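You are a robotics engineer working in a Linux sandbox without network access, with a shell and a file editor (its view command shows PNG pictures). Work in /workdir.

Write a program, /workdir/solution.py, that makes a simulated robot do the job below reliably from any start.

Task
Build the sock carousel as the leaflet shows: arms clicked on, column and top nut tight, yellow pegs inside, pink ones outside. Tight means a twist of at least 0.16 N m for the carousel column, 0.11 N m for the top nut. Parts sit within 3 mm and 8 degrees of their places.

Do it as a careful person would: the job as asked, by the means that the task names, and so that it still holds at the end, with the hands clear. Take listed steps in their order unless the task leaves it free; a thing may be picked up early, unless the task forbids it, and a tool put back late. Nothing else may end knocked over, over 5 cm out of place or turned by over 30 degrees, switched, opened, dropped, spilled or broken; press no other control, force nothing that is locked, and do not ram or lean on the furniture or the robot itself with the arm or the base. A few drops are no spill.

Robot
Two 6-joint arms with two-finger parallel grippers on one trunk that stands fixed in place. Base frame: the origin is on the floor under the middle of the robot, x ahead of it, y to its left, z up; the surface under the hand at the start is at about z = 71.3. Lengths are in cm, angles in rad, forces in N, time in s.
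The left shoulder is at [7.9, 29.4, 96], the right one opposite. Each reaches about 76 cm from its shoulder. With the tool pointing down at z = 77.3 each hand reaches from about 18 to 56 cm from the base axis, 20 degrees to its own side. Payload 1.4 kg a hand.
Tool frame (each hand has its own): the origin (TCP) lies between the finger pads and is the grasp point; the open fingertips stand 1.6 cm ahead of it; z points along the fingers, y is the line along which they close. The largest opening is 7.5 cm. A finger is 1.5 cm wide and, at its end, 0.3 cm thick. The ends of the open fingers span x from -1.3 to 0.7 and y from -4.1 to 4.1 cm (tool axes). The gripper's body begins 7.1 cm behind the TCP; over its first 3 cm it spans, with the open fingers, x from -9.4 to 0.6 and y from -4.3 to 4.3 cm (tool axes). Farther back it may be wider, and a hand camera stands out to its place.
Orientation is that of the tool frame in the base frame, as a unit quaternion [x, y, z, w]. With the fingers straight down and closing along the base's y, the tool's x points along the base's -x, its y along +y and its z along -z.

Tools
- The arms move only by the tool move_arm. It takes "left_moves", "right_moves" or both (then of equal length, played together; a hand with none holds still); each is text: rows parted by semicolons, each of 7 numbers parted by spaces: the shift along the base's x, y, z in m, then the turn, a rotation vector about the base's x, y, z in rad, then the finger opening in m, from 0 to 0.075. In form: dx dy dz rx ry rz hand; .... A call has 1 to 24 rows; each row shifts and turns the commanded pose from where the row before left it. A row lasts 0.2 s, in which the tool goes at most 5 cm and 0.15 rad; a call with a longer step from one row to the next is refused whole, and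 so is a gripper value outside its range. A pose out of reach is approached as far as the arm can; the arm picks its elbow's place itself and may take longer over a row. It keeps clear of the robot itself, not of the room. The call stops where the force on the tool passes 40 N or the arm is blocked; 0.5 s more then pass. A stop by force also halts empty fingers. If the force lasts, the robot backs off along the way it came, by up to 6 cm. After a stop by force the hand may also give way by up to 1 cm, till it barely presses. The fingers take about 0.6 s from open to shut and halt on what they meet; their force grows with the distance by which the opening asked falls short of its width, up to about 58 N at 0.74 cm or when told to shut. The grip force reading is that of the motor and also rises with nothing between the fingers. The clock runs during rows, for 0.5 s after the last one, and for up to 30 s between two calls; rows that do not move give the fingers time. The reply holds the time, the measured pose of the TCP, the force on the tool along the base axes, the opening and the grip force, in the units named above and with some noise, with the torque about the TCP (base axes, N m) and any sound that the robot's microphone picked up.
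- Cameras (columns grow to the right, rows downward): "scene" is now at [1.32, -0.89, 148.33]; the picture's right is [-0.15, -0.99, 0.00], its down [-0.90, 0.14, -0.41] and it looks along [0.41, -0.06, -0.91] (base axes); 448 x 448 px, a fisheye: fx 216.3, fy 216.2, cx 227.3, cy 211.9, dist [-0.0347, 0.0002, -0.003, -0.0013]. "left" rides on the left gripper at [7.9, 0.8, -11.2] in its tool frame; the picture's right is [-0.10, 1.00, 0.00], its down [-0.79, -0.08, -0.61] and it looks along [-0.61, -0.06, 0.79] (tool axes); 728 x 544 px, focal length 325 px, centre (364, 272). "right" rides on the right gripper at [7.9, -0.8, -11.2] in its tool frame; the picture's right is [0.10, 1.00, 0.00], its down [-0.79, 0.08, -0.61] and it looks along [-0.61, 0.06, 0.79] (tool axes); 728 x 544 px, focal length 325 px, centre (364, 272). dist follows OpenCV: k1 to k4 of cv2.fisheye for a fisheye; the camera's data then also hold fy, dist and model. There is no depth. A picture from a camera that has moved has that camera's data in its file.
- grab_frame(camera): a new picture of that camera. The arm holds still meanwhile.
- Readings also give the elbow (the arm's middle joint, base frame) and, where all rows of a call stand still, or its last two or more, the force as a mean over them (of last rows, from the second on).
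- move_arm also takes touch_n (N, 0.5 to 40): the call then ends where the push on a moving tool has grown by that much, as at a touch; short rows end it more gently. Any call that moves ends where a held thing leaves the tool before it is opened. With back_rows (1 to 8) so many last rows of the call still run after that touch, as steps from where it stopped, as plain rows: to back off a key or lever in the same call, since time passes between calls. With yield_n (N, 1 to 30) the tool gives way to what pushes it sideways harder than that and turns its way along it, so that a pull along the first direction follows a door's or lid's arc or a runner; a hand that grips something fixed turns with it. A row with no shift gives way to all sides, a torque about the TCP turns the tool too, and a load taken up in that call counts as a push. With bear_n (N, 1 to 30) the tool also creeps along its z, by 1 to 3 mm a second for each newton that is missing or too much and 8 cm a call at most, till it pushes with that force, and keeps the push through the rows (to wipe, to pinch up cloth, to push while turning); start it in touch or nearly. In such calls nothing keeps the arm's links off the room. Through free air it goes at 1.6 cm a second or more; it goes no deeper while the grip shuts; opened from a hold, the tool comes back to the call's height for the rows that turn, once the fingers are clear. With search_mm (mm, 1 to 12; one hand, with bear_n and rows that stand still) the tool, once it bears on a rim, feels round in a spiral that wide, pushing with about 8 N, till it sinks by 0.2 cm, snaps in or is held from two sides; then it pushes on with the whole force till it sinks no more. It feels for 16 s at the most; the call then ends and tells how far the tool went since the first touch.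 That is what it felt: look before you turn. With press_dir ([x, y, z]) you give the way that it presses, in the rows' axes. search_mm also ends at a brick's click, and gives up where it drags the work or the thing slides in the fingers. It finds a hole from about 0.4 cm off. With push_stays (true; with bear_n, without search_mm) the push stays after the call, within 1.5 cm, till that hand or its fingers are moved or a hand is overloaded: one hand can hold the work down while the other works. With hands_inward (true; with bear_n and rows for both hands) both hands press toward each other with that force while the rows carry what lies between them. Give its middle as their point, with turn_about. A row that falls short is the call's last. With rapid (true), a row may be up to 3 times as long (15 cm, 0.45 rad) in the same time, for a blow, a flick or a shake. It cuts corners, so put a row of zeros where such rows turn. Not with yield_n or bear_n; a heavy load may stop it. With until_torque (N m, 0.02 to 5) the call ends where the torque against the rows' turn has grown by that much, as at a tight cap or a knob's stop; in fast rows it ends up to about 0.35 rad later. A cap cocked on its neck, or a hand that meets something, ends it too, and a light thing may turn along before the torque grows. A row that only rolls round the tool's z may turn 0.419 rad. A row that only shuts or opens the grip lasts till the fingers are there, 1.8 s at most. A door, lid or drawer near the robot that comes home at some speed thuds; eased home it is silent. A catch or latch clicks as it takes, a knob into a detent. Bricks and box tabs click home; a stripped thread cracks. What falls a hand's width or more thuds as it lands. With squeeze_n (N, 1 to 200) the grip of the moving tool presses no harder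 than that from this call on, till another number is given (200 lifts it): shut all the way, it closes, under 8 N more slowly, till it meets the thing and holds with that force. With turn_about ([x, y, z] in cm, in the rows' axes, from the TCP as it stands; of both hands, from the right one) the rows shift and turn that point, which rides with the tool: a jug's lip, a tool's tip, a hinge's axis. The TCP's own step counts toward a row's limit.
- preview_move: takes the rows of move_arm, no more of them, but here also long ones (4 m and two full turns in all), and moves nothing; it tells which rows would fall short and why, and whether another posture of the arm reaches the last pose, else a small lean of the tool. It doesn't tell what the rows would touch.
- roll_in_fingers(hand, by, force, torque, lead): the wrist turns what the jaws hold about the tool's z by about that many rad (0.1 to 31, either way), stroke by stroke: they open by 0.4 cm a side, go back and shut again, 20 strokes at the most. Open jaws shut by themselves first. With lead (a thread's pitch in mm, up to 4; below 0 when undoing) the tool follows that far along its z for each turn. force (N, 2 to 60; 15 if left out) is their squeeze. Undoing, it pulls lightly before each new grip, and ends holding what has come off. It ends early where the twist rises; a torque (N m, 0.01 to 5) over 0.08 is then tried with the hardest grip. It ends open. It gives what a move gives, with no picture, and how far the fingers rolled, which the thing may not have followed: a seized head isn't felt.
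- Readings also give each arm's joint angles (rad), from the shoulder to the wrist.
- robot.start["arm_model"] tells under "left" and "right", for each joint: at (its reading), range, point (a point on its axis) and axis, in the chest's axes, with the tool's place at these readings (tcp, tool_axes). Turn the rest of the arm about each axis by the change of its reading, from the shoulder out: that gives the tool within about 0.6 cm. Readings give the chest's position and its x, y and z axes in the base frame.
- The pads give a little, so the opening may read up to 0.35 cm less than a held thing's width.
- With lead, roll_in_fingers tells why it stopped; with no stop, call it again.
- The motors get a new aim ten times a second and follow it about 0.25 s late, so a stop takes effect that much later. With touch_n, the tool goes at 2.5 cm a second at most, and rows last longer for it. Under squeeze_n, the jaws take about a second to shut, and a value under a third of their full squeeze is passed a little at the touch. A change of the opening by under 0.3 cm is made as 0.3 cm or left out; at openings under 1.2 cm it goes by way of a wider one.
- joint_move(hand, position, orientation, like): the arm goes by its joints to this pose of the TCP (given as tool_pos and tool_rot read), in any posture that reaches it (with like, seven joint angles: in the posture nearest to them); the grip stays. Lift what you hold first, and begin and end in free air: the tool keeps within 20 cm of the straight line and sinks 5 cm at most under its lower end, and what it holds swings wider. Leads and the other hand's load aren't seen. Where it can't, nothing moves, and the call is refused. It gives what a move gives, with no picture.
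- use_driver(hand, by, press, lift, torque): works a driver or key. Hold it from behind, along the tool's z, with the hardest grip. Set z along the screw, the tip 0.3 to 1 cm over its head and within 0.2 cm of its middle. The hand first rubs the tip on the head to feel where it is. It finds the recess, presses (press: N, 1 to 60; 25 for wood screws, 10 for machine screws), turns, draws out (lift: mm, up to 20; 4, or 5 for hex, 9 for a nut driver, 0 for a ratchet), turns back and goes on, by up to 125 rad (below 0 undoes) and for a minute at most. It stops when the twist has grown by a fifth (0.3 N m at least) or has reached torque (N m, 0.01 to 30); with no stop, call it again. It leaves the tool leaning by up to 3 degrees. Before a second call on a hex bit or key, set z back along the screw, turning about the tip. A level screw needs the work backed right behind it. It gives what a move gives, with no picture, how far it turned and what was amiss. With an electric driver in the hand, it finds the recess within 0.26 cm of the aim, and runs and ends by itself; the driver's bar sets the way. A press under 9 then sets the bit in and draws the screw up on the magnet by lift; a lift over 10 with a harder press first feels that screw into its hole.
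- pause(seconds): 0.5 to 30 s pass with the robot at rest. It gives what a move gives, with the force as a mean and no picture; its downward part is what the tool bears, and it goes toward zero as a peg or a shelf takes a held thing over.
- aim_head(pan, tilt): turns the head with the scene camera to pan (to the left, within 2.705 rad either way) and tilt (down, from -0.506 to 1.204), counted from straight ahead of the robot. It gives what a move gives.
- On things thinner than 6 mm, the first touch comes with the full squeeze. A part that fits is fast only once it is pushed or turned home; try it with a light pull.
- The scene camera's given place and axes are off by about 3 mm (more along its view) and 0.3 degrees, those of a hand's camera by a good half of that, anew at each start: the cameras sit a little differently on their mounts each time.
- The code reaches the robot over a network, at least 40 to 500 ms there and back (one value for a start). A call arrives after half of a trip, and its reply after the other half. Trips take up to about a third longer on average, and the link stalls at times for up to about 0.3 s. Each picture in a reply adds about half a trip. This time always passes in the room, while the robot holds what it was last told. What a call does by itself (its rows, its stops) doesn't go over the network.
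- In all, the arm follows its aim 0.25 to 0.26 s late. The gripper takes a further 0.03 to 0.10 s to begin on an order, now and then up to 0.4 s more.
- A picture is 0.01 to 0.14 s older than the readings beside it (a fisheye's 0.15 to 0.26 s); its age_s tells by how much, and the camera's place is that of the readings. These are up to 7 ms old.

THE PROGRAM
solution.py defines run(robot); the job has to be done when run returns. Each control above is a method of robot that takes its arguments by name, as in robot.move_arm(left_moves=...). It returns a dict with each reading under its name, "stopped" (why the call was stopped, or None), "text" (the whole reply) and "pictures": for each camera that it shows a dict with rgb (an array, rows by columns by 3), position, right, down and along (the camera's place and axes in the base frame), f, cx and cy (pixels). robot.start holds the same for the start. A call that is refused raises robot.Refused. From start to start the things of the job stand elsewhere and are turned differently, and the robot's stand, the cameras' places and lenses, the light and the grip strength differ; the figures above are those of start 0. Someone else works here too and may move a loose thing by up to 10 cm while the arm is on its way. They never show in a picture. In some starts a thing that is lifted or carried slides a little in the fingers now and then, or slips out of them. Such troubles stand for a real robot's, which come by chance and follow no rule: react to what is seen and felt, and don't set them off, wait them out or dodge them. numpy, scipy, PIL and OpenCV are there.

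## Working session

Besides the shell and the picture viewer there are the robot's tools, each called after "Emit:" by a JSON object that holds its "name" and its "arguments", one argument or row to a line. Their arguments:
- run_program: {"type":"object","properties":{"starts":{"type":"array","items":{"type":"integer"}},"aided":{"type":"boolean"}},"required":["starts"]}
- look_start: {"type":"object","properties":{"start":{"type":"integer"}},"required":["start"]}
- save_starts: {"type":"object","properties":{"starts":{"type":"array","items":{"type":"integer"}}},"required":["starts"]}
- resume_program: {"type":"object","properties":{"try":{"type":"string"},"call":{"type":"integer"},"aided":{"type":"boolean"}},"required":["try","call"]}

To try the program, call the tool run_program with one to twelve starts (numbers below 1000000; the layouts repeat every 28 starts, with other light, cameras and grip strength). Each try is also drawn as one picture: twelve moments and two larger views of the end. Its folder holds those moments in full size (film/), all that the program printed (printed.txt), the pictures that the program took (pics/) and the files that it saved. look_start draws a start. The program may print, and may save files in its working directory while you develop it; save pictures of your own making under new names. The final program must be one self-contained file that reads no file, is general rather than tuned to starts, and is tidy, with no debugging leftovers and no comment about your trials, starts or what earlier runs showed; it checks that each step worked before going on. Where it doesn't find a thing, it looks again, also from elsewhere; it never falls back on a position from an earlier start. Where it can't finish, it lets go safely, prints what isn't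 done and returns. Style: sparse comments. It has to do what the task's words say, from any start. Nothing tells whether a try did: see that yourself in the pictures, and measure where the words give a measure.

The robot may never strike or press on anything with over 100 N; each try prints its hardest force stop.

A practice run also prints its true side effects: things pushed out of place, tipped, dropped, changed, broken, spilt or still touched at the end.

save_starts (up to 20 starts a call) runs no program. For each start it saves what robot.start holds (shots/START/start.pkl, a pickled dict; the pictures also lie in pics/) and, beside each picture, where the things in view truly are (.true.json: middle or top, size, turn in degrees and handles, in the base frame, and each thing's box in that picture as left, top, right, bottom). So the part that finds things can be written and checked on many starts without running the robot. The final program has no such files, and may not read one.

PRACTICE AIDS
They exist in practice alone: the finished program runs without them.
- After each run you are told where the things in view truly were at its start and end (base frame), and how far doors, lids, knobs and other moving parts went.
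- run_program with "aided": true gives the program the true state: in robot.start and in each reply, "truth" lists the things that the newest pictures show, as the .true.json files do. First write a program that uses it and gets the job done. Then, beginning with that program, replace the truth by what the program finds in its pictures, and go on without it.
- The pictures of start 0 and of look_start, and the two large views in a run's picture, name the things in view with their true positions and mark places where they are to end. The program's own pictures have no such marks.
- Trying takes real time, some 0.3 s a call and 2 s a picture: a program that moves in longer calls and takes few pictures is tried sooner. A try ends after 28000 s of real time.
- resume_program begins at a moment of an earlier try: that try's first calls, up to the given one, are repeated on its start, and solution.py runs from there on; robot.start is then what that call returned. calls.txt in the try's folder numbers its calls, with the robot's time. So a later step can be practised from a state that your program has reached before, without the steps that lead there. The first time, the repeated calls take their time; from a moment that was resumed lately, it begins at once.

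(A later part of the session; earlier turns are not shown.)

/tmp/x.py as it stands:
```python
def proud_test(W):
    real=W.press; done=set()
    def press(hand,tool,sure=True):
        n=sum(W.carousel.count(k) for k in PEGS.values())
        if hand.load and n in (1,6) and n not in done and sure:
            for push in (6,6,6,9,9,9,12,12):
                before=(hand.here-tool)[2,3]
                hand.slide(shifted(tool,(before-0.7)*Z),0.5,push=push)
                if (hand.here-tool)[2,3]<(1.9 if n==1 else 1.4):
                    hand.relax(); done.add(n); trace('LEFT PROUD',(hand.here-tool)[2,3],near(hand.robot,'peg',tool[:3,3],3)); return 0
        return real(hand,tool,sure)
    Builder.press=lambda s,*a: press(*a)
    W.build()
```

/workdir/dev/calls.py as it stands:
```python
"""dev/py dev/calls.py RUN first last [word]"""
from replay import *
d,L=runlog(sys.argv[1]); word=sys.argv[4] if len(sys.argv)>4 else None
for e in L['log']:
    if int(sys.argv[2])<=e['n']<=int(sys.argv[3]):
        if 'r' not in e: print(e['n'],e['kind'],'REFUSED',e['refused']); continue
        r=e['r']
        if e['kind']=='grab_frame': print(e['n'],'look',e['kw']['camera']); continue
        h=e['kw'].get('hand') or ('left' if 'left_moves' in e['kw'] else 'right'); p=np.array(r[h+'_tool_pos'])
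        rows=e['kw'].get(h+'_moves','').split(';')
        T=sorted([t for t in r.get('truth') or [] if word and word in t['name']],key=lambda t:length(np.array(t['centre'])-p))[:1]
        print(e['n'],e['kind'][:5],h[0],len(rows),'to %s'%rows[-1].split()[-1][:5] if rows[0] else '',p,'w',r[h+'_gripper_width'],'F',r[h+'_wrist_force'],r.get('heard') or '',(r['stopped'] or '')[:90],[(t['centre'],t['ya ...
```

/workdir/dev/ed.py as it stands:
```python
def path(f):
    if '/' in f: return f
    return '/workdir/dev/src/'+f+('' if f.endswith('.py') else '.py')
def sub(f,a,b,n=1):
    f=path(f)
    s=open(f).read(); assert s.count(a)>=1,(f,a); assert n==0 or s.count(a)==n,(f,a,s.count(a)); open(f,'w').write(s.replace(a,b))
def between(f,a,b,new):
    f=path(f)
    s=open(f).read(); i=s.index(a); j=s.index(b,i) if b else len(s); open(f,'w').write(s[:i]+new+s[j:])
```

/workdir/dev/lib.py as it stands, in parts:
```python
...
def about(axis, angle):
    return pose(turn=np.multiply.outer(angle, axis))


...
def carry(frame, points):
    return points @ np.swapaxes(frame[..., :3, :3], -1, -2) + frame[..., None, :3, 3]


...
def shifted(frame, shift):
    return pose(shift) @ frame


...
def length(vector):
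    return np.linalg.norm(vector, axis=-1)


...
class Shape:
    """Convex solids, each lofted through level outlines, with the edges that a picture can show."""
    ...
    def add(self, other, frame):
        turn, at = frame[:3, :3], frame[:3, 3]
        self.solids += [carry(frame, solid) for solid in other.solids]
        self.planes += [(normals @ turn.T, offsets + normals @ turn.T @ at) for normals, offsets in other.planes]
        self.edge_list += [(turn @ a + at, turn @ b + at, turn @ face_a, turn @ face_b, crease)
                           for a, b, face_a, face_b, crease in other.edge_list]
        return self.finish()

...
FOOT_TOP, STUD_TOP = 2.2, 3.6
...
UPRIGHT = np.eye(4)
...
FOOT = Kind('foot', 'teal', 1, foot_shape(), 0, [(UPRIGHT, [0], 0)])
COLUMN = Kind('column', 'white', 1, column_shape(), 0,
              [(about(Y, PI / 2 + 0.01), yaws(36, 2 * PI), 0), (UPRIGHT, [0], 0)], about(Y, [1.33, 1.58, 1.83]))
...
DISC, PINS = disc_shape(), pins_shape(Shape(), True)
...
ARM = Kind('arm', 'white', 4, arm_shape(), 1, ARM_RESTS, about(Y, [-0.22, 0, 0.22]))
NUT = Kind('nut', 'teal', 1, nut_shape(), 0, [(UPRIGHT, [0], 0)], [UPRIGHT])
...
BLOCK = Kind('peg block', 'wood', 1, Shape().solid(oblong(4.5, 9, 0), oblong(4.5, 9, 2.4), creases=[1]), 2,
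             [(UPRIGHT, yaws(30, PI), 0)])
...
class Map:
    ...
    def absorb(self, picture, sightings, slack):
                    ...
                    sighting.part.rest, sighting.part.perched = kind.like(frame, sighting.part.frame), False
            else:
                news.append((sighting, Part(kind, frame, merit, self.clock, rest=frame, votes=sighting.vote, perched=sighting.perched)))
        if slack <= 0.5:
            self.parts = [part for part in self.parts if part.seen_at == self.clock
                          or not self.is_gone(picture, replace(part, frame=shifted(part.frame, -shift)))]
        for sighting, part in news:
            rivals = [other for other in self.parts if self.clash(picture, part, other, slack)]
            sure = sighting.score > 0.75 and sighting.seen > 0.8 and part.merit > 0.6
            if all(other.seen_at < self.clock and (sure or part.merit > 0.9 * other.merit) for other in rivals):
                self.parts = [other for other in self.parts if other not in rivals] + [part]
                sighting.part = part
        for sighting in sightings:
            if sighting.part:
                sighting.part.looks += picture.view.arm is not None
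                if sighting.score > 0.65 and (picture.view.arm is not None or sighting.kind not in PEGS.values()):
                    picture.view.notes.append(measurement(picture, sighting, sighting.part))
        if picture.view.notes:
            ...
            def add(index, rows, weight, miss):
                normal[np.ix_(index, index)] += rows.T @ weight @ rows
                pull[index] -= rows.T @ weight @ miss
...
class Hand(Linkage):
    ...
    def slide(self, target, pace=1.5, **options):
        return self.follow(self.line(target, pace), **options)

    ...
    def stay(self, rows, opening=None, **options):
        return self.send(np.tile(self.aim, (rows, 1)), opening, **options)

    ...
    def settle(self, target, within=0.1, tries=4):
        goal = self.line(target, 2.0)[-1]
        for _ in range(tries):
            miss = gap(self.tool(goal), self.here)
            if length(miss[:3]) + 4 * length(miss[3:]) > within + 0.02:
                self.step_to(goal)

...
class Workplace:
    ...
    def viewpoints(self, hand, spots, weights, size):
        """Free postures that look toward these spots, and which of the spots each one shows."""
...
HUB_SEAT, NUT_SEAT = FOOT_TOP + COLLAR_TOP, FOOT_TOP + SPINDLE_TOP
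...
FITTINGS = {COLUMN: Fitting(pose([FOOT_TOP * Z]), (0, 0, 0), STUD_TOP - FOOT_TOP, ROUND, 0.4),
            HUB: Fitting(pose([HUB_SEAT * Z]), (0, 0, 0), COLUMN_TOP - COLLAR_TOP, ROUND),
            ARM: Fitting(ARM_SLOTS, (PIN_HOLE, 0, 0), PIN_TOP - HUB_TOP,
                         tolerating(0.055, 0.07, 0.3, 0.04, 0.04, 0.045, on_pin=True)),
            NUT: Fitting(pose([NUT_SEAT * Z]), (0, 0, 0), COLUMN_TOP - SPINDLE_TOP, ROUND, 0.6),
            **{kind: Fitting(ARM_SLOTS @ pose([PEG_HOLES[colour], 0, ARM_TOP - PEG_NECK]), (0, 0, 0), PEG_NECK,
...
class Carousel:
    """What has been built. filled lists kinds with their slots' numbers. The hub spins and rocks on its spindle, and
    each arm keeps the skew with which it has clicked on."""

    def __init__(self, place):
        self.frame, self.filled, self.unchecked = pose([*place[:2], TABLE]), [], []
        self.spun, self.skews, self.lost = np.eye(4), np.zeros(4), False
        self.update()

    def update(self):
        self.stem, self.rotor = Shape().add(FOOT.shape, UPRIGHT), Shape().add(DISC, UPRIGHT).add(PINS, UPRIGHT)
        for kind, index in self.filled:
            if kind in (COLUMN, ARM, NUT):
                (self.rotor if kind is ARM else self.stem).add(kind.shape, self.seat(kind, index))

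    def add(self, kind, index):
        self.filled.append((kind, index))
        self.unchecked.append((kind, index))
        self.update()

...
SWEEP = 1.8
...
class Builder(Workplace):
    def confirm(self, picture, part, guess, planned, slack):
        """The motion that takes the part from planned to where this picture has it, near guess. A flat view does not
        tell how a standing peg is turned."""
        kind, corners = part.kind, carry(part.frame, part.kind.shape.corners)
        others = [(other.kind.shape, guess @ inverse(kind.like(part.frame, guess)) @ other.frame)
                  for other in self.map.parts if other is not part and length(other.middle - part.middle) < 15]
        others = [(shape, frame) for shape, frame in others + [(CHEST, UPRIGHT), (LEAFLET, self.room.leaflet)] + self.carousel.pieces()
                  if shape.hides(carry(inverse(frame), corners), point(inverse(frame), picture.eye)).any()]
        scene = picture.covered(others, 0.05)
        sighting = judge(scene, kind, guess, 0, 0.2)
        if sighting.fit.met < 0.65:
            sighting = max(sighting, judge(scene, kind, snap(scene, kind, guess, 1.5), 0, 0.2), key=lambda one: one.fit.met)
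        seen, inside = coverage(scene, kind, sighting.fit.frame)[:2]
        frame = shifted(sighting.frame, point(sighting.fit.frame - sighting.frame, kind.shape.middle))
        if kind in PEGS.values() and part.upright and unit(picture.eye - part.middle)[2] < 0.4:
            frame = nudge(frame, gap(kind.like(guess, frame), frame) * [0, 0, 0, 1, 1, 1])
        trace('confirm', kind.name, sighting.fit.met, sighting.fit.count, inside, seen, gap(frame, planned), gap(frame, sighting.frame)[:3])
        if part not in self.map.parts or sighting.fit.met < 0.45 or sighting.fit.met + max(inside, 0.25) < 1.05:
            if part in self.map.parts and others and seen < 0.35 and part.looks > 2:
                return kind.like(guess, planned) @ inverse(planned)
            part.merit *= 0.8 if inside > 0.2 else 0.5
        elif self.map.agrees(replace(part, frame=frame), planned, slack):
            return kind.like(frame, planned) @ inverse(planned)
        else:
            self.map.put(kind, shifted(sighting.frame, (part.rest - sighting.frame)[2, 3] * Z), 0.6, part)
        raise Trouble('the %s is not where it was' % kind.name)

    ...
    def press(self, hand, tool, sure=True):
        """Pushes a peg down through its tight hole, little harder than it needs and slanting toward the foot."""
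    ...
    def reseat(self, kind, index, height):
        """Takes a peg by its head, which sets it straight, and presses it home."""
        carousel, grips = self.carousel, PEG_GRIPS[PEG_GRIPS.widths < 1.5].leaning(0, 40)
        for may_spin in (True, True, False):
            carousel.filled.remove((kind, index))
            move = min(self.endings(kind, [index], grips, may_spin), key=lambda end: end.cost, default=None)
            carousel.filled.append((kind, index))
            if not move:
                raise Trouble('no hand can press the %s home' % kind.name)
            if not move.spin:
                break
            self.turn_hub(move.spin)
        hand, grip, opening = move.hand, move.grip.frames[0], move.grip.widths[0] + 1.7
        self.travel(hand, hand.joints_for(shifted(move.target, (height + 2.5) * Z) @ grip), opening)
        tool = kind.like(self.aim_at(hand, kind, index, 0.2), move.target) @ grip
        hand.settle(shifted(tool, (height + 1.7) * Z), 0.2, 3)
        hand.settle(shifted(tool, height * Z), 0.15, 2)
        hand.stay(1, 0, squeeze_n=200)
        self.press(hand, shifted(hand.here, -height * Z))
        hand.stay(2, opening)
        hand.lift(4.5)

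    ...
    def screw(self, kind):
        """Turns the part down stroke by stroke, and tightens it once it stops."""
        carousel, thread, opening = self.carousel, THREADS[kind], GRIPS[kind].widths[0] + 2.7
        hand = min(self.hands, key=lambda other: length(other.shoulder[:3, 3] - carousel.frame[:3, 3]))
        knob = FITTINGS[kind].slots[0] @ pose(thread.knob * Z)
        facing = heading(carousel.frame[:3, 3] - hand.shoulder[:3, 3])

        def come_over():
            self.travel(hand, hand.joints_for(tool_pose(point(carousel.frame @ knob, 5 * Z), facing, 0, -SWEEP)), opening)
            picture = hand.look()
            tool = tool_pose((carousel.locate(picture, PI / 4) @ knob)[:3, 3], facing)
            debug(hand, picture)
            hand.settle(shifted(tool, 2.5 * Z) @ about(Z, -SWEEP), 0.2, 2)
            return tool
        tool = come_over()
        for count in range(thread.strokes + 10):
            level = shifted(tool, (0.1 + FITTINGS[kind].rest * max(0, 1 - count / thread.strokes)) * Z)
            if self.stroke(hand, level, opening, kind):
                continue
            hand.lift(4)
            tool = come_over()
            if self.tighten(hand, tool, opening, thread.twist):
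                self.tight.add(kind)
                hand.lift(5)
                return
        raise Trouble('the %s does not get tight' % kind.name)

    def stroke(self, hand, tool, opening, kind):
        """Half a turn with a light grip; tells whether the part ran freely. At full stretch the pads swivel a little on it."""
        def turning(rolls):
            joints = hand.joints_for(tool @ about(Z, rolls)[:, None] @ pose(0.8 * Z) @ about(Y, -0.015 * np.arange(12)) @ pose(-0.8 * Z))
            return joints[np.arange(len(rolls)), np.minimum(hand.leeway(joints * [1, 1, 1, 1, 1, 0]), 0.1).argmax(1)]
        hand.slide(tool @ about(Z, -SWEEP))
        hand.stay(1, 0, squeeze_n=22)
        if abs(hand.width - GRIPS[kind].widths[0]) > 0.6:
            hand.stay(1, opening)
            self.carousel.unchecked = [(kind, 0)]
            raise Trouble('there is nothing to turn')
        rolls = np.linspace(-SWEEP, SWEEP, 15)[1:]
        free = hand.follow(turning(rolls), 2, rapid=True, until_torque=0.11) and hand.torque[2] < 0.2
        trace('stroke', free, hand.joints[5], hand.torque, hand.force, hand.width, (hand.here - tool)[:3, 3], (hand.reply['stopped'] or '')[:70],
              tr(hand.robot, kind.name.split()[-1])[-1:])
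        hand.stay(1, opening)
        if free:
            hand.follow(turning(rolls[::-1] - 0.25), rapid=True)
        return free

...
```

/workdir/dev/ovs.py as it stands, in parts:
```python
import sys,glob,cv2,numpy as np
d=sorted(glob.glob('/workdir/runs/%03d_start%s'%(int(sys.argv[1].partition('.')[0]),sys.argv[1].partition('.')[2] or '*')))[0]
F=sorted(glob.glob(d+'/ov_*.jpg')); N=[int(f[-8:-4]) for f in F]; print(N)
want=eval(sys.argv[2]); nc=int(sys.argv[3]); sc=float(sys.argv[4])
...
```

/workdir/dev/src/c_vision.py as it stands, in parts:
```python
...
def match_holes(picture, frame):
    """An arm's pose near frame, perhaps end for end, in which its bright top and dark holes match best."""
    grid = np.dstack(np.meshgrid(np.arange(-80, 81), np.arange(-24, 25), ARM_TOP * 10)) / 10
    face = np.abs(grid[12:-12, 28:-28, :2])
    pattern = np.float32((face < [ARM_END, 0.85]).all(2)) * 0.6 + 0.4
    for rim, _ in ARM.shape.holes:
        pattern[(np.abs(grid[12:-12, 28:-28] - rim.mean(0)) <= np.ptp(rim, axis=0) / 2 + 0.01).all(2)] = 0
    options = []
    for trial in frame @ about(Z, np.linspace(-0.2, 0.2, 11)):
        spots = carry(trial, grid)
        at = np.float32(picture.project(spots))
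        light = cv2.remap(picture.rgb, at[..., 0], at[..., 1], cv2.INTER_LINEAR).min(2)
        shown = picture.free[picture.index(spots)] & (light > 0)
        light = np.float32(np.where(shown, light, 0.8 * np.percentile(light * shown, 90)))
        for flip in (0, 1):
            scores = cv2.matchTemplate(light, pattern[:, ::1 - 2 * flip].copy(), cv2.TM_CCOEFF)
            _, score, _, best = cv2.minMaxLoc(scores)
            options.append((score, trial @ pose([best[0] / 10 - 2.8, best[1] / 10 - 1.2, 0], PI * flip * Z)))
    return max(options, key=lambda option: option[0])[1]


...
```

```bash
cd /workdir && awk -F'[][]' '$2>=498 && $2<=549' runs/065_start63/trace.txt | cut -c1-190 | head -40; echo; awk -F'[][]' '$2>=660 && $2<=700' runs/065_start63/trace.txt | cut -c1-220 | head -40
```

```text
   [498] met 0.88/92 0.89/405 dz 0.19 spun [-0.09  0.04  0.07] [-0.3 -0.1 35.5] [(-55.0, 0)] 
[498] inspect arm 1 0.02 met 0.98 141.00 colour 0.93 1.00
[498] unseen 0
[498] move arm 4.21 left [0.] [0.] [1.8] 2 [43.63 -5.37 74.5 ]
[500] confirm arm 0.99 114.00 1.00 1.00 [ 0.58 -0.04  0.09  0.    0.   -0.01] [-0.01  0.01  0.03]
[502] confirm arm 0.99 140.00 0.99 1.00 [-0.    0.06 -0.07 -0.   -0.    0.  ] [ 0.04 -0.04 -0.07]
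[505] pick miss [ 0.01 -0.03  0.16  0.    0.   -0.  ]
[509]    held 0.53 68.00 [-3.98 -0.16  1.66]
   [509] met 0.85/94 0.80/504 dz 0.24 spun [-0.08 -0.04  0.04] [-0.  -0.2 35.8] [(-55.0, 0)] SKEW seen -0.9 true 0 ERR arm lean 0 along -0.02 prior -0.04 lat 0.18
[509]    miss [-6.62  3.21 -1.83  0.38  0.3  -2.22]
[516]    held 0.62 68.00 [-3.34 -0.18  0.97]
   [516] met 0.90/95 0.82/506 dz 0.18 spun [-0.13 -0.06  0.05] [ 0.1 -0.6 35.6] [(-55.0, 0)] SKEW seen -1.8 true -1 ERR arm lean 0 along -0.97 prior -0.97 lat 0.16
[516]    miss [13.41  3.03 -3.19 -0.05 -1.09 -1.72]
[518]    held 0.53 85.00 [-3.3  -0.18  0.98]
   [518] met 0.91/87 0.79/529 dz 0.24 spun [-0.14 -0.06  0.03] [-0.  -0.5 35.3] [(-55.0, 0)] SKEW seen 1.2 true 1 ERR arm lean 0 along -0.99 prior -0.97 lat 0.22
[518]    miss [ 3.17  3.82 -1.81 -0.01 -0.15 -3.51]
[525]    held 0.67 86.00 [-3.31 -0.18  0.98]
   [525] met 0.90/86 0.79/528 dz 0.13 spun [-0.07 -0.05 -0.02] [ 0.1 -0.5 36. ] [(-54.0, 0)] SKEW seen -0.9 true -3 ERR arm lean 0 along -0.97 prior -0.97 lat 0.21
[525]    miss [ 2.39  4.44 -1.79 -0.16 -0.1  -3.21]
[532]    held 0.66 81.00 [-3.32 -0.19  1.01]
   [532] met 0.82/85 0.78/528 dz 0.08 spun [-0.07 -0.05  0.  ] [ 0.  -0.5 36.7] [(-54.0, 0)] SKEW seen -0.6 true -2 ERR arm lean 0 along -0.93 prior -0.96 lat 0.21
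[532]    miss [ 2.2   4.22 -1.73  0.07 -0.37 -3.12]
[538] TROUBLE the arm does not come in line 
[541]    held 0.79 90.00 [-3.31 -0.25  1.11]
[543]    land 0.46 0.70 [ 2.  -2.7  6.3]
[544]    land 0.16 0.67 [ 1.3 -2.2  7.8]
[545] set down [([38.5, -6.5, 74.9], -31.0, 5, 74.0)]
[549] move arm 3.61 right [0.17] [0.92] [1.8] 2 [37.61 -6.37 74.5 ]

[660]    held 0.80 67.24 [0.93 0.03 1.79]
   [660] met 0.88/78 0.90/664 dz 0.19 spun [-0.02  0.06 -0.07] [ 0.3 -0.1 37.4] [(-53.0, 0)]  ERR nut lean 52 along 0.19 prior 0.16 lat 0.03
[660]    miss [ 0.16  0.31  0.09 -0.11 -0.44 -0.  ]
[661] dip 0.64 [-1.6 -1.7  1.7] [([36.9, 9.8, 88.6], -173.0, 0, 87.6)]
   [662] met 0.92/88 0.89/586 dz 0.14 spun [ 0.01  0.09 -0.07] [ 0.2  0.2 37.7] [(-53.0, 0)]  ERR nut lean 52 along 0.04 prior 0.01 lat 0.13
[662] sunk 0.61 [-0.01 -0.05  0.01] [ 0.03  0.1  -0.61]
[663]    land -0.35 -0.03 [3.6 4.1 0.8]
[664] seated [-0.6 -1.6  0.9] [([36.9, 9.7, 88.6], -173.0, 0, 87.6)]
   [668] met 0.34/72 0.87/342 dz 0.92 spun [ 0.01  0.09 -0.07] [ 0.3 -0.2 37.4] [(-53.0, 0)] 
[668] inspect nut 0 0.57 met 0.90 86.16 colour 0.91 1.00
[668] unseen 0
   [673] met 0.51/134 0.88/334 dz 0.10 spun [-0.18 -0.01  0.09] [ 0.1 -1.3 37.3] [(-53.0, 0)] 
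[678] TROUBLE there is nothing to turn 
   [684] met 0.71/98 0.45/238 dz 0.64 spun [-0.01 -0.04 -0.06] [ 1.4  1.4 37.3] [(-53.0, 0)] 
[684] inspect nut 0 0.06 met 0.84 82.87 colour 1.00 1.00
[684] unseen 0
   [689] met 0.71/149 0.66/350 dz 0.69 spun [-0.04 -0.03 -0.23] [ 2.9 -0.9 37.1] [(-53.0, 0)] 
[694] stroke True 1.69 [-0.07 -0.11  0.07] [ 4.1 -2.8  0.1] 2.89 [-0.34 -0.23 -0.52]  [([36.9, 9.7, 88.5], -19.0, 0, 87.5)]
[699] stroke True 1.65 [0.04 0.   0.06] [ 3.4 -1.9  1.9] 2.90 [-0.32 -0.24 -0.06]  [([36.9, 9.7, 88.5], 137.0, 0, 87.5)]
```

```bash
cd /workdir && awk -F'[][]' '$2>=239 && $2<=361' runs/065_start83/trace.txt | grep -E "dip|sunk|move|push|skew" | cut -c1-150 | head -40; awk -F'[][]' '$2>=327 && $2<=447' runs/065_start63/trace.txt | grep -E "dip|sunk|move|push|skew" | cut -c1-150 | head -40
```

```text
[239] move arm 2.58 left [0.17] [0.92] [1.8] 2 [42.92  5.89 74.49]
[260] dip 0.25 [-3.5  1.5  5.1] [([29.5, 21.5, 87.6], 147.0, 4, 86.7)]
[261] sunk 0.07 [-0.03  0.02  0.04] [ 0.05  0.01 -0.07]
[274] dip 0.23 [-2.5  0.7  4.5] [([29.4, 21.6, 87.6], 147.0, 5, 86.7)]
[275] sunk 0.05 [-0.03  0.02  0.03] [-0.11  0.1  -0.05]
[292] dip 0.17 [-2.5  0.5  6.7] [([29.4, 21.3, 87.5], 149.0, 3, 86.8)]
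[293] sunk 0.12 [ 0.06 -0.05 -0.06] [ 0.1  -0.18 -0.12]
[306] dip 0.22 [-1.7  0.8  6.7] [([29.5, 21.6, 87.5], 145.0, 3, 86.8)]
[307] sunk 0.07 [ 0.03 -0.03 -0.04] [ 0.05  0.02 -0.07]
[317] dip 0.30 [-2.9  1.   7.2] [([29.4, 21.5, 87.6], 148.0, 4, 86.8)]
[318] sunk 0.05 [-0.05  0.02  0.04] [-0.04  0.01 -0.05]
[327] dip 0.14 [-4.3  0.7  5.2] [([29.7, 21.4, 87.6], 147.0, 4, 86.7)]
[328] sunk 0.04 [ 0.1  -0.07 -0.1 ] [ 0.19 -0.13 -0.04]
[352] dip 0.72 [-2.1  0.5  2.5] [([29.2, 21.7, 87.2], 147.0, 5, 86.2)]
[353] sunk 0.72 [-0.08  0.06  0.07] [-0.3   0.22 -0.72]
[354] push 6 [-0.9  0.6  7.9] 
[355] push 12 [-3.2 -0.6 11.1] snap
[357] skew [-0.23  0.   -0.9   0.  ]
[361] move arm 2.94 left [0.35] [0.06] [1.8] 1 [38.79 -2.8  74.5 ]
[327] move arm 2.71 left [0.35] [0.06] [1.8] 3 [35.43 -6.49 74.49]
[348] dip 0.12 [-4.1  1.4  5.9] []
[349] sunk -0.18 [-0.02  0.03  0.03] [-0.05 -0.05  0.18]
[370] dip 0.46 [-4.1  2.8  2.9] [([39.8, 5.0, 87.3], -59.0, 2, 86.7)]
[371] sunk 0.09 [-0.09  0.17  0.16] [-0.24  0.17 -0.09]
[389] dip 0.35 [-4.1  2.9  2.1] [([40.1, 5.0, 87.3], -58.0, 2, 86.7)]
[390] sunk 0.10 [-0.04  0.09  0.08] [-0.11  0.14 -0.1 ]
[403] dip 0.29 [-2.9  1.7  3.6] [([40.2, 5.0, 87.3], -55.0, 2, 86.7)]
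[404] sunk 0.09 [ 0.03 -0.02 -0.01] [-0.07  0.01 -0.09]
[426] dip 0.34 [-2.4  1.9  1.1] [([40.2, 4.8, 87.2], -57.0, 3, 86.5)]
[427] sunk 0.19 [ 0.05 -0.07 -0.06] [-0.   -0.13 -0.19]
[435] dip 0.60 [-2.3  0.7  1.1] [([40.2, 4.9, 86.8], -57.0, 3, 86.1)]
[436] sunk 0.56 [ 0.07 -0.06 -0.06] [ 0.04 -0.12 -0.56]
[440] push 6 [-1.2 -0.4 10. ] 
[441] push 12 [ 3.4 -3.6 10.6] snap
[443] skew [ 0.14  0.    0.   -0.34]
[447] move arm 2.53 left [0.35] [0.96] [1.8] 1 [32.94 -9.69 74.5 ]
```

```bash
cd /workdir && dev/py dev/ovs.py 65.63 "[509,516,668,673,684,689]" 3 0.85 >/dev/null; dev/py dev/calls.py 65.63 670 680 | cut -c1-200
```

```text
670 move_ r 3 to 0.040 [ 12.62 -47.75 102.26] w 4.06 F [0.7, -0.1, -0.1]   []
671 joint l 1  [ 12.51  47.23 102.19] w 3.03 F [1.1, -1.3, -0.5]   []
672 move_ l 17 to 0.055 [36.51  7.27 94.03] w 5.53 F [-4.0, 1.5, -1.7]   []
673 look left
674 move_ l 6 to 0.055 [37.33  8.27 92.24] w 5.53 F [2.4, -2.1, 0.8]   []
675 move_ l 4 to 0.055 [37.04  8.63 92.13] w 5.53 F [2.8, -2.6, 0.6]   []
676 move_ l 2 to 0.055 [36.84  8.68 89.79] w 5.53 F [-0.1, -1.4, 2.2]   []
677 move_ l 1 to 0.000 [36.82  8.68 89.74] w 5.11 F [-1.6, 0.0, 1.4]   []
678 move_ l 1 to 0.055 [36.93  8.66 89.74] w 5.51 F [-0.6, 0.4, 2.1]   []
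679 move_ l 7 to 0.055 [37.2   8.61 93.87] w 5.51 F [0.8, 0.2, -2.3]   []
680 look left
```

View /workdir/dev/a.png

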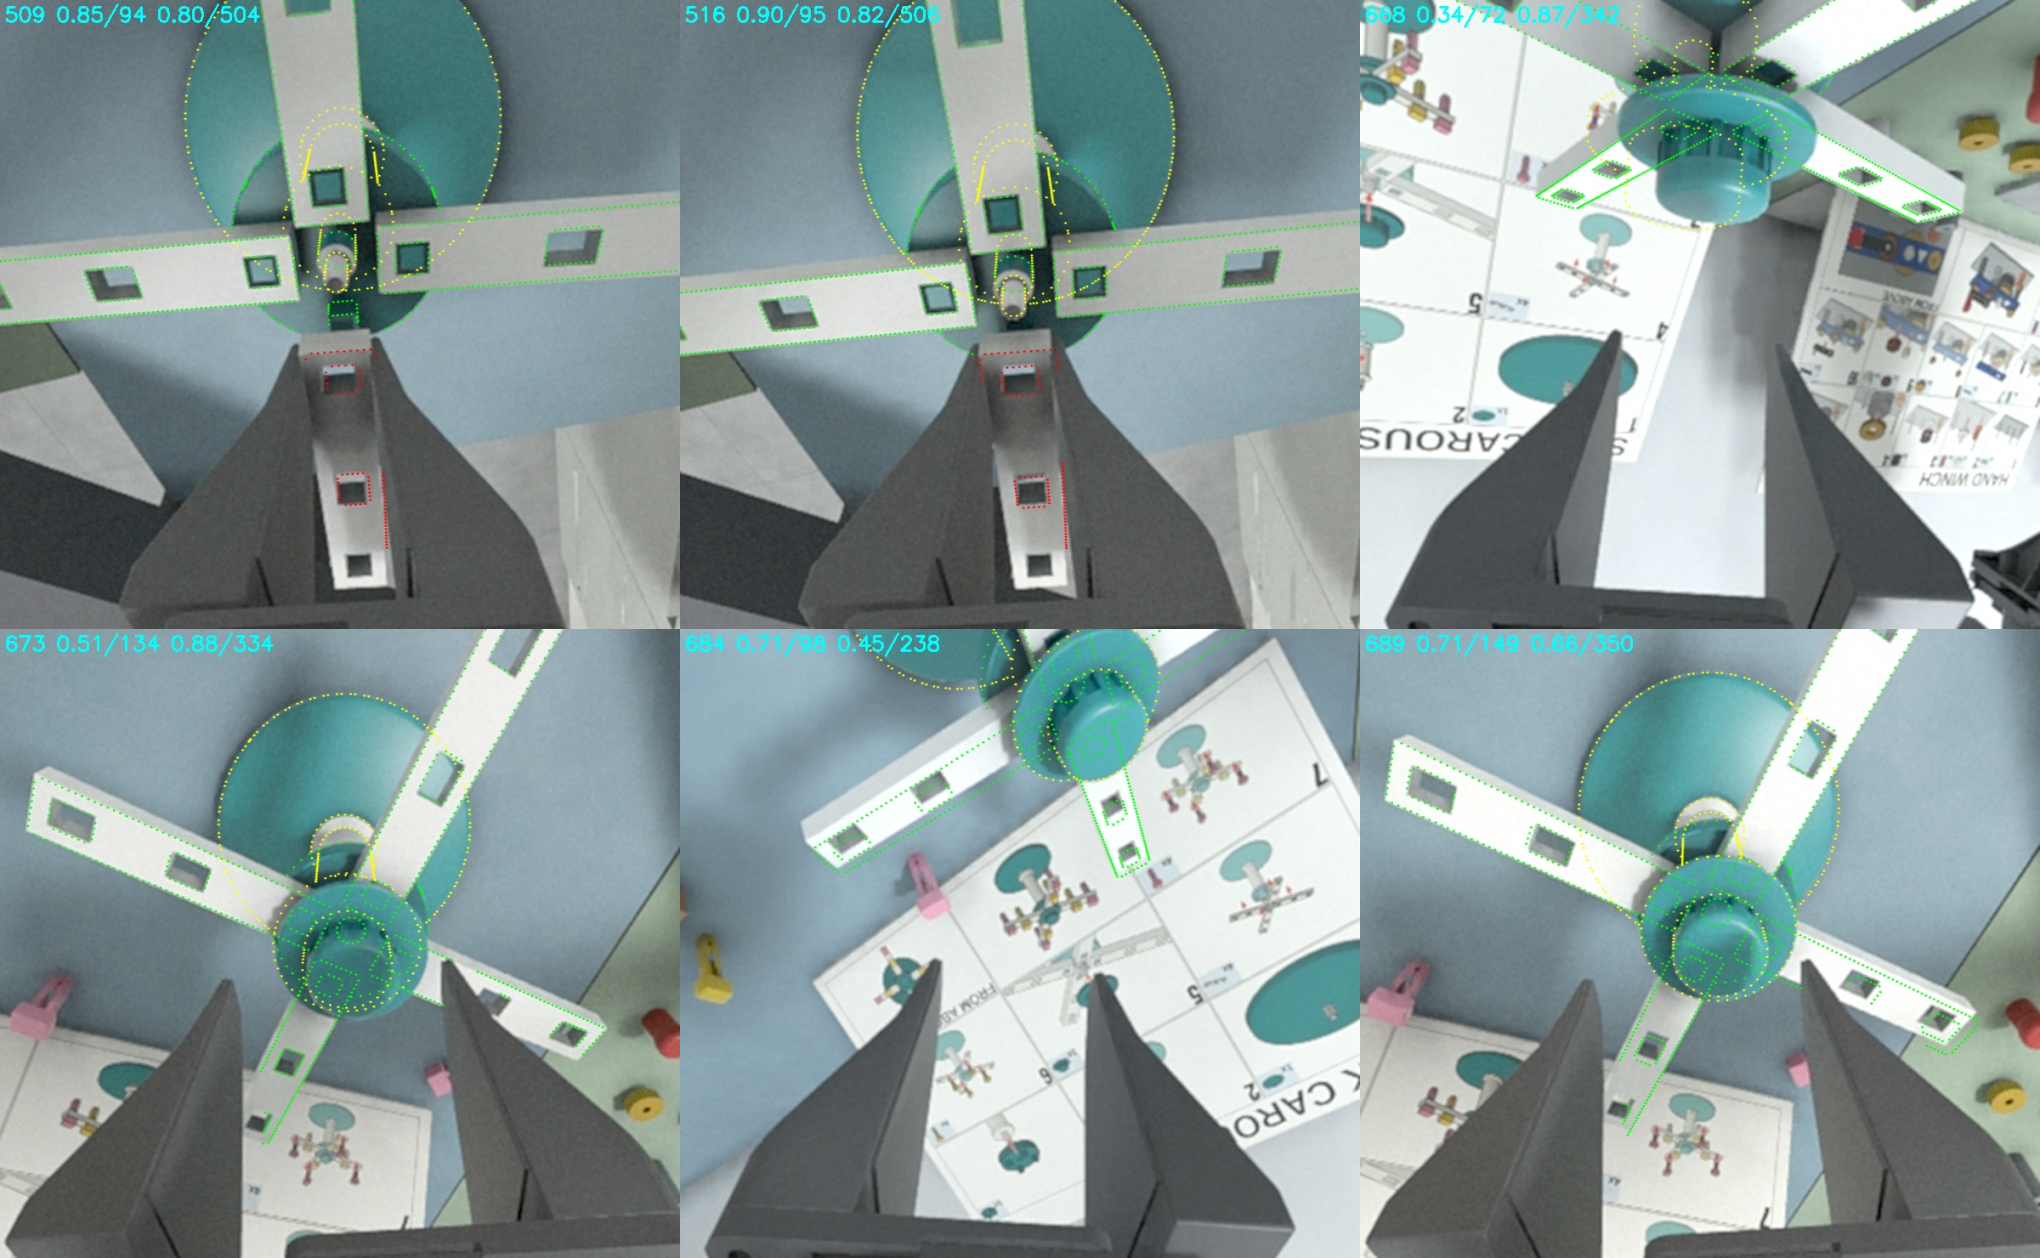

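```bash
cd /workdir && cat > /tmp/e.py <<'E'
from ed import *
sub('h_build','''if other is not part and length(other.middle - part.middle) < 15]''','''if other is not part]''')
sub('d_arm','''and part.merit > 0.6
''','''and part.merit > 0.6 and part.kind is not BLOCK
''')
sub('h_build','''        self.press(hand, shifted(hand.here, -height * Z))''','''        self.press(hand, shifted(hand.here, -(height + 0.25) * Z))''')
sub('h_build','''    each arm keeps the skew with which it has clicked on."""''','''    each arm keeps the skew with which it has clicked on. The newest part stands proud until it is screwed down."""''')
sub('h_build','''    def update(self):
        self.stem, self.rotor = Shape().add(FOOT.shape, UPRIGHT), Shape().add(DISC, UPRIGHT).add(PINS, UPRIGHT)
        for kind, index in self.filled:
            if kind in (COLUMN, ARM, NUT):
                (self.rotor if kind is ARM else self.stem).add(kind.shape, self.seat(kind, index))
''','''    def update(self, proud=0.0):
        self.stem, self.rotor = Shape().add(FOOT.shape, UPRIGHT), Shape().add(DISC, UPRIGHT).add(PINS, UPRIGHT)
        self.proud = proud
        for kind, index in self.filled:
            if kind in (COLUMN, ARM, NUT):
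                seat = shifted(self.seat(kind, index), proud * (kind is self.filled[-1][0]) * Z)
                (self.rotor if kind is ARM else self.stem).add(kind.shape, seat)
''')
sub('h_build','''        self.unchecked.append((kind, index))
        self.update()''','''        self.unchecked.append((kind, index))
        self.update(FITTINGS[kind].rest)''')
sub('h_build','''        for count in range(thread.strokes + 10):
            level = shifted(tool, (0.1 + FITTINGS[kind].rest * max(0, 1 - count / thread.strokes)) * Z)
            if self.stroke(hand, level, opening, kind):
                continue
''','''        for _ in range(thread.strokes + 10):
            if self.stroke(hand, shifted(tool, (0.15 + 0.1 * self.doubt + carousel.proud) * Z), opening, kind):
                carousel.update(max(0, carousel.proud - FITTINGS[kind].rest / thread.strokes))
                continue
''')
sub('h_build','''                self.tight.add(kind)
''','''                self.tight.add(kind)
                carousel.update()
''')
sub('h_build','''        hand.slide(tool @ about(Z, -SWEEP))
        hand.stay(1, 0, squeeze_n=22)''','''        hand.slide(tool @ about(Z, -SWEEP))
        if (hand.here - tool)[2, 3] < -0.2:
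            hand.settle(tool @ about(Z, -SWEEP), 0.2, 1)
        hand.stay(1, 0, squeeze_n=22)''')
sub('h_build','''        options = []
        for hand in self.hands:
            joints, shows = self.viewpoints(hand, spots, np.ones(len(spots)), 300)
''','''        marks, options = np.vstack([spots, carry(self.carousel.frame, np.outer([FOOT_TOP, HUB_SEAT], Z))]), []
        for hand in self.hands:
            joints, shows = self.viewpoints(hand, marks, np.ones(len(marks)), 400)
''')
E
dev/py /tmp/e.py; grep -h "stroke" runs/065_start*/trace.txt | awk '{print}' | python3 -c "
import sys,re
import numpy as np
for l in sys.stdin:
    m=re.findall(r'\[([^\[\]]*)\]',l)
    if ', 88.' in l: print(m[3].split()[2],end=' ')
"; awk -F'[][]' '$2>=634 && $2<=815' runs/065_start68/trace.txt | grep -E "move|dragged|set down" | cut -c1-170
```

```text
-0.52 -0.06 0. -0.03 -0.02 0.03 -0.02 -0.06 -0.08 0. -0.22 -0.21 -0.06 -0.34 -0.09 -0.18 -0.15 -0.14 -0.08 -0.22 -0.23 -0.16 -0.28 -0.42 -0.4 -0.45 -0.46 -0.35 -0.44 -0.35 -0.43 -0.41 -0.3 -0.19 -0.07 0.01 -0.05 -0.08 -0.07 0. 0.02 0.03 0. 0.06 -0.17 -0.03 -0.08 -0.06 -0.08 -0.04 -0.09 -0.02 -0.02 0.05 -0.01 -0.39 -0.17 -0.09 -0.17 -0.16 -0.1 -0.07 -0.02 -0.09 -0.22 0.21 [634] move yellow peg 22.79 right [1.13] [0.64] [0.] None [71.7   3.77 76.65]
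[645] dragged [([72.0, 3.3, 74.6], -53.0, 85, 73.6)]
[645] move yellow peg 70.03 right [1.13] [0.64] [0.] None [72.09  3.32 74.55]
[652] dragged [([69.8, 2.8, 74.6], -57.0, 85, 73.6)]
[652] move yellow peg 28.99 right [1.13] [0.64] [0.] None [69.57  3.1  74.54]
[660] dragged [([68.5, 1.0, 74.6], -57.0, 85, 73.6)]
[660] move yellow peg 18.74 right [0.91] [5.41] [1.98] None [68.44  0.99 74.55]
[677] set down [([40.0, -1.8, 76.5], -147.0, 31, 73.6), ([33.3, -7.1, 76.7], 150.0, 0, 74.0)]
[681] move yellow peg 40.68 right [0.26] [0.03] [0.] None [41.44 -3.42 74.52]
[688] dragged [([39.5, -4.2, 74.6], 138.0, 85, 73.6), ([33.3, -7.1, 76.7], 150.0, 0, 74.0)]
[688] move yellow peg 19.78 right [0.] [0.] [1.98] None [39.35 -4.11 74.64]
[703] set down [([41.1, -6.9, 74.6], -150.0, 85, 73.7), ([33.3, -7.1, 76.7], 150.0, 0, 74.0)]
[707] move yellow peg 18.65 right [0.44] [0.1] [1.98] None [40.98 -6.91 74.63]
[722] set down [([48.3, 1.1, 74.6], 150.0, 86, 73.7)]
[726] move yellow peg 18.13 right [0.73] [5.27] [1.98] None [48.14  1.27 74.6 ]
[745] set down [([44.6, -3.7, 76.6], -120.0, 17, 73.9)]
[749] move yellow peg 18.96 right [0.44] [0.1] [1.98] None [45.04 -4.02 74.58]
[766] set down [([41.1, -6.9, 74.6], 0.0, 87, 73.8)]
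[770] move yellow peg 18.69 right [0.44] [0.1] [1.98] None [40.88 -6.67 74.51]
[785] set down [([41.0, -6.5, 74.6], 0.0, 87, 73.8), ([33.3, -7.1, 76.7], 150.0, 0, 74.0)]
[789] move yellow peg 13.41 left [0.91] [5.41] [1.98] None [40.87 -6.36 74.52]
[807] set down [([31.1, 3.9, 76.7], -30.0, 1, 74.0)]
[811] move yellow peg 1.46 left [0.17] [0.04] [1.38] 1 [31.03  3.99 76.65]
```

```bash
cd /workdir && cp /tmp/x.py dev/x_proud.py; echo > /tmp/x.py; dev/go
```

```text
(no output)
```

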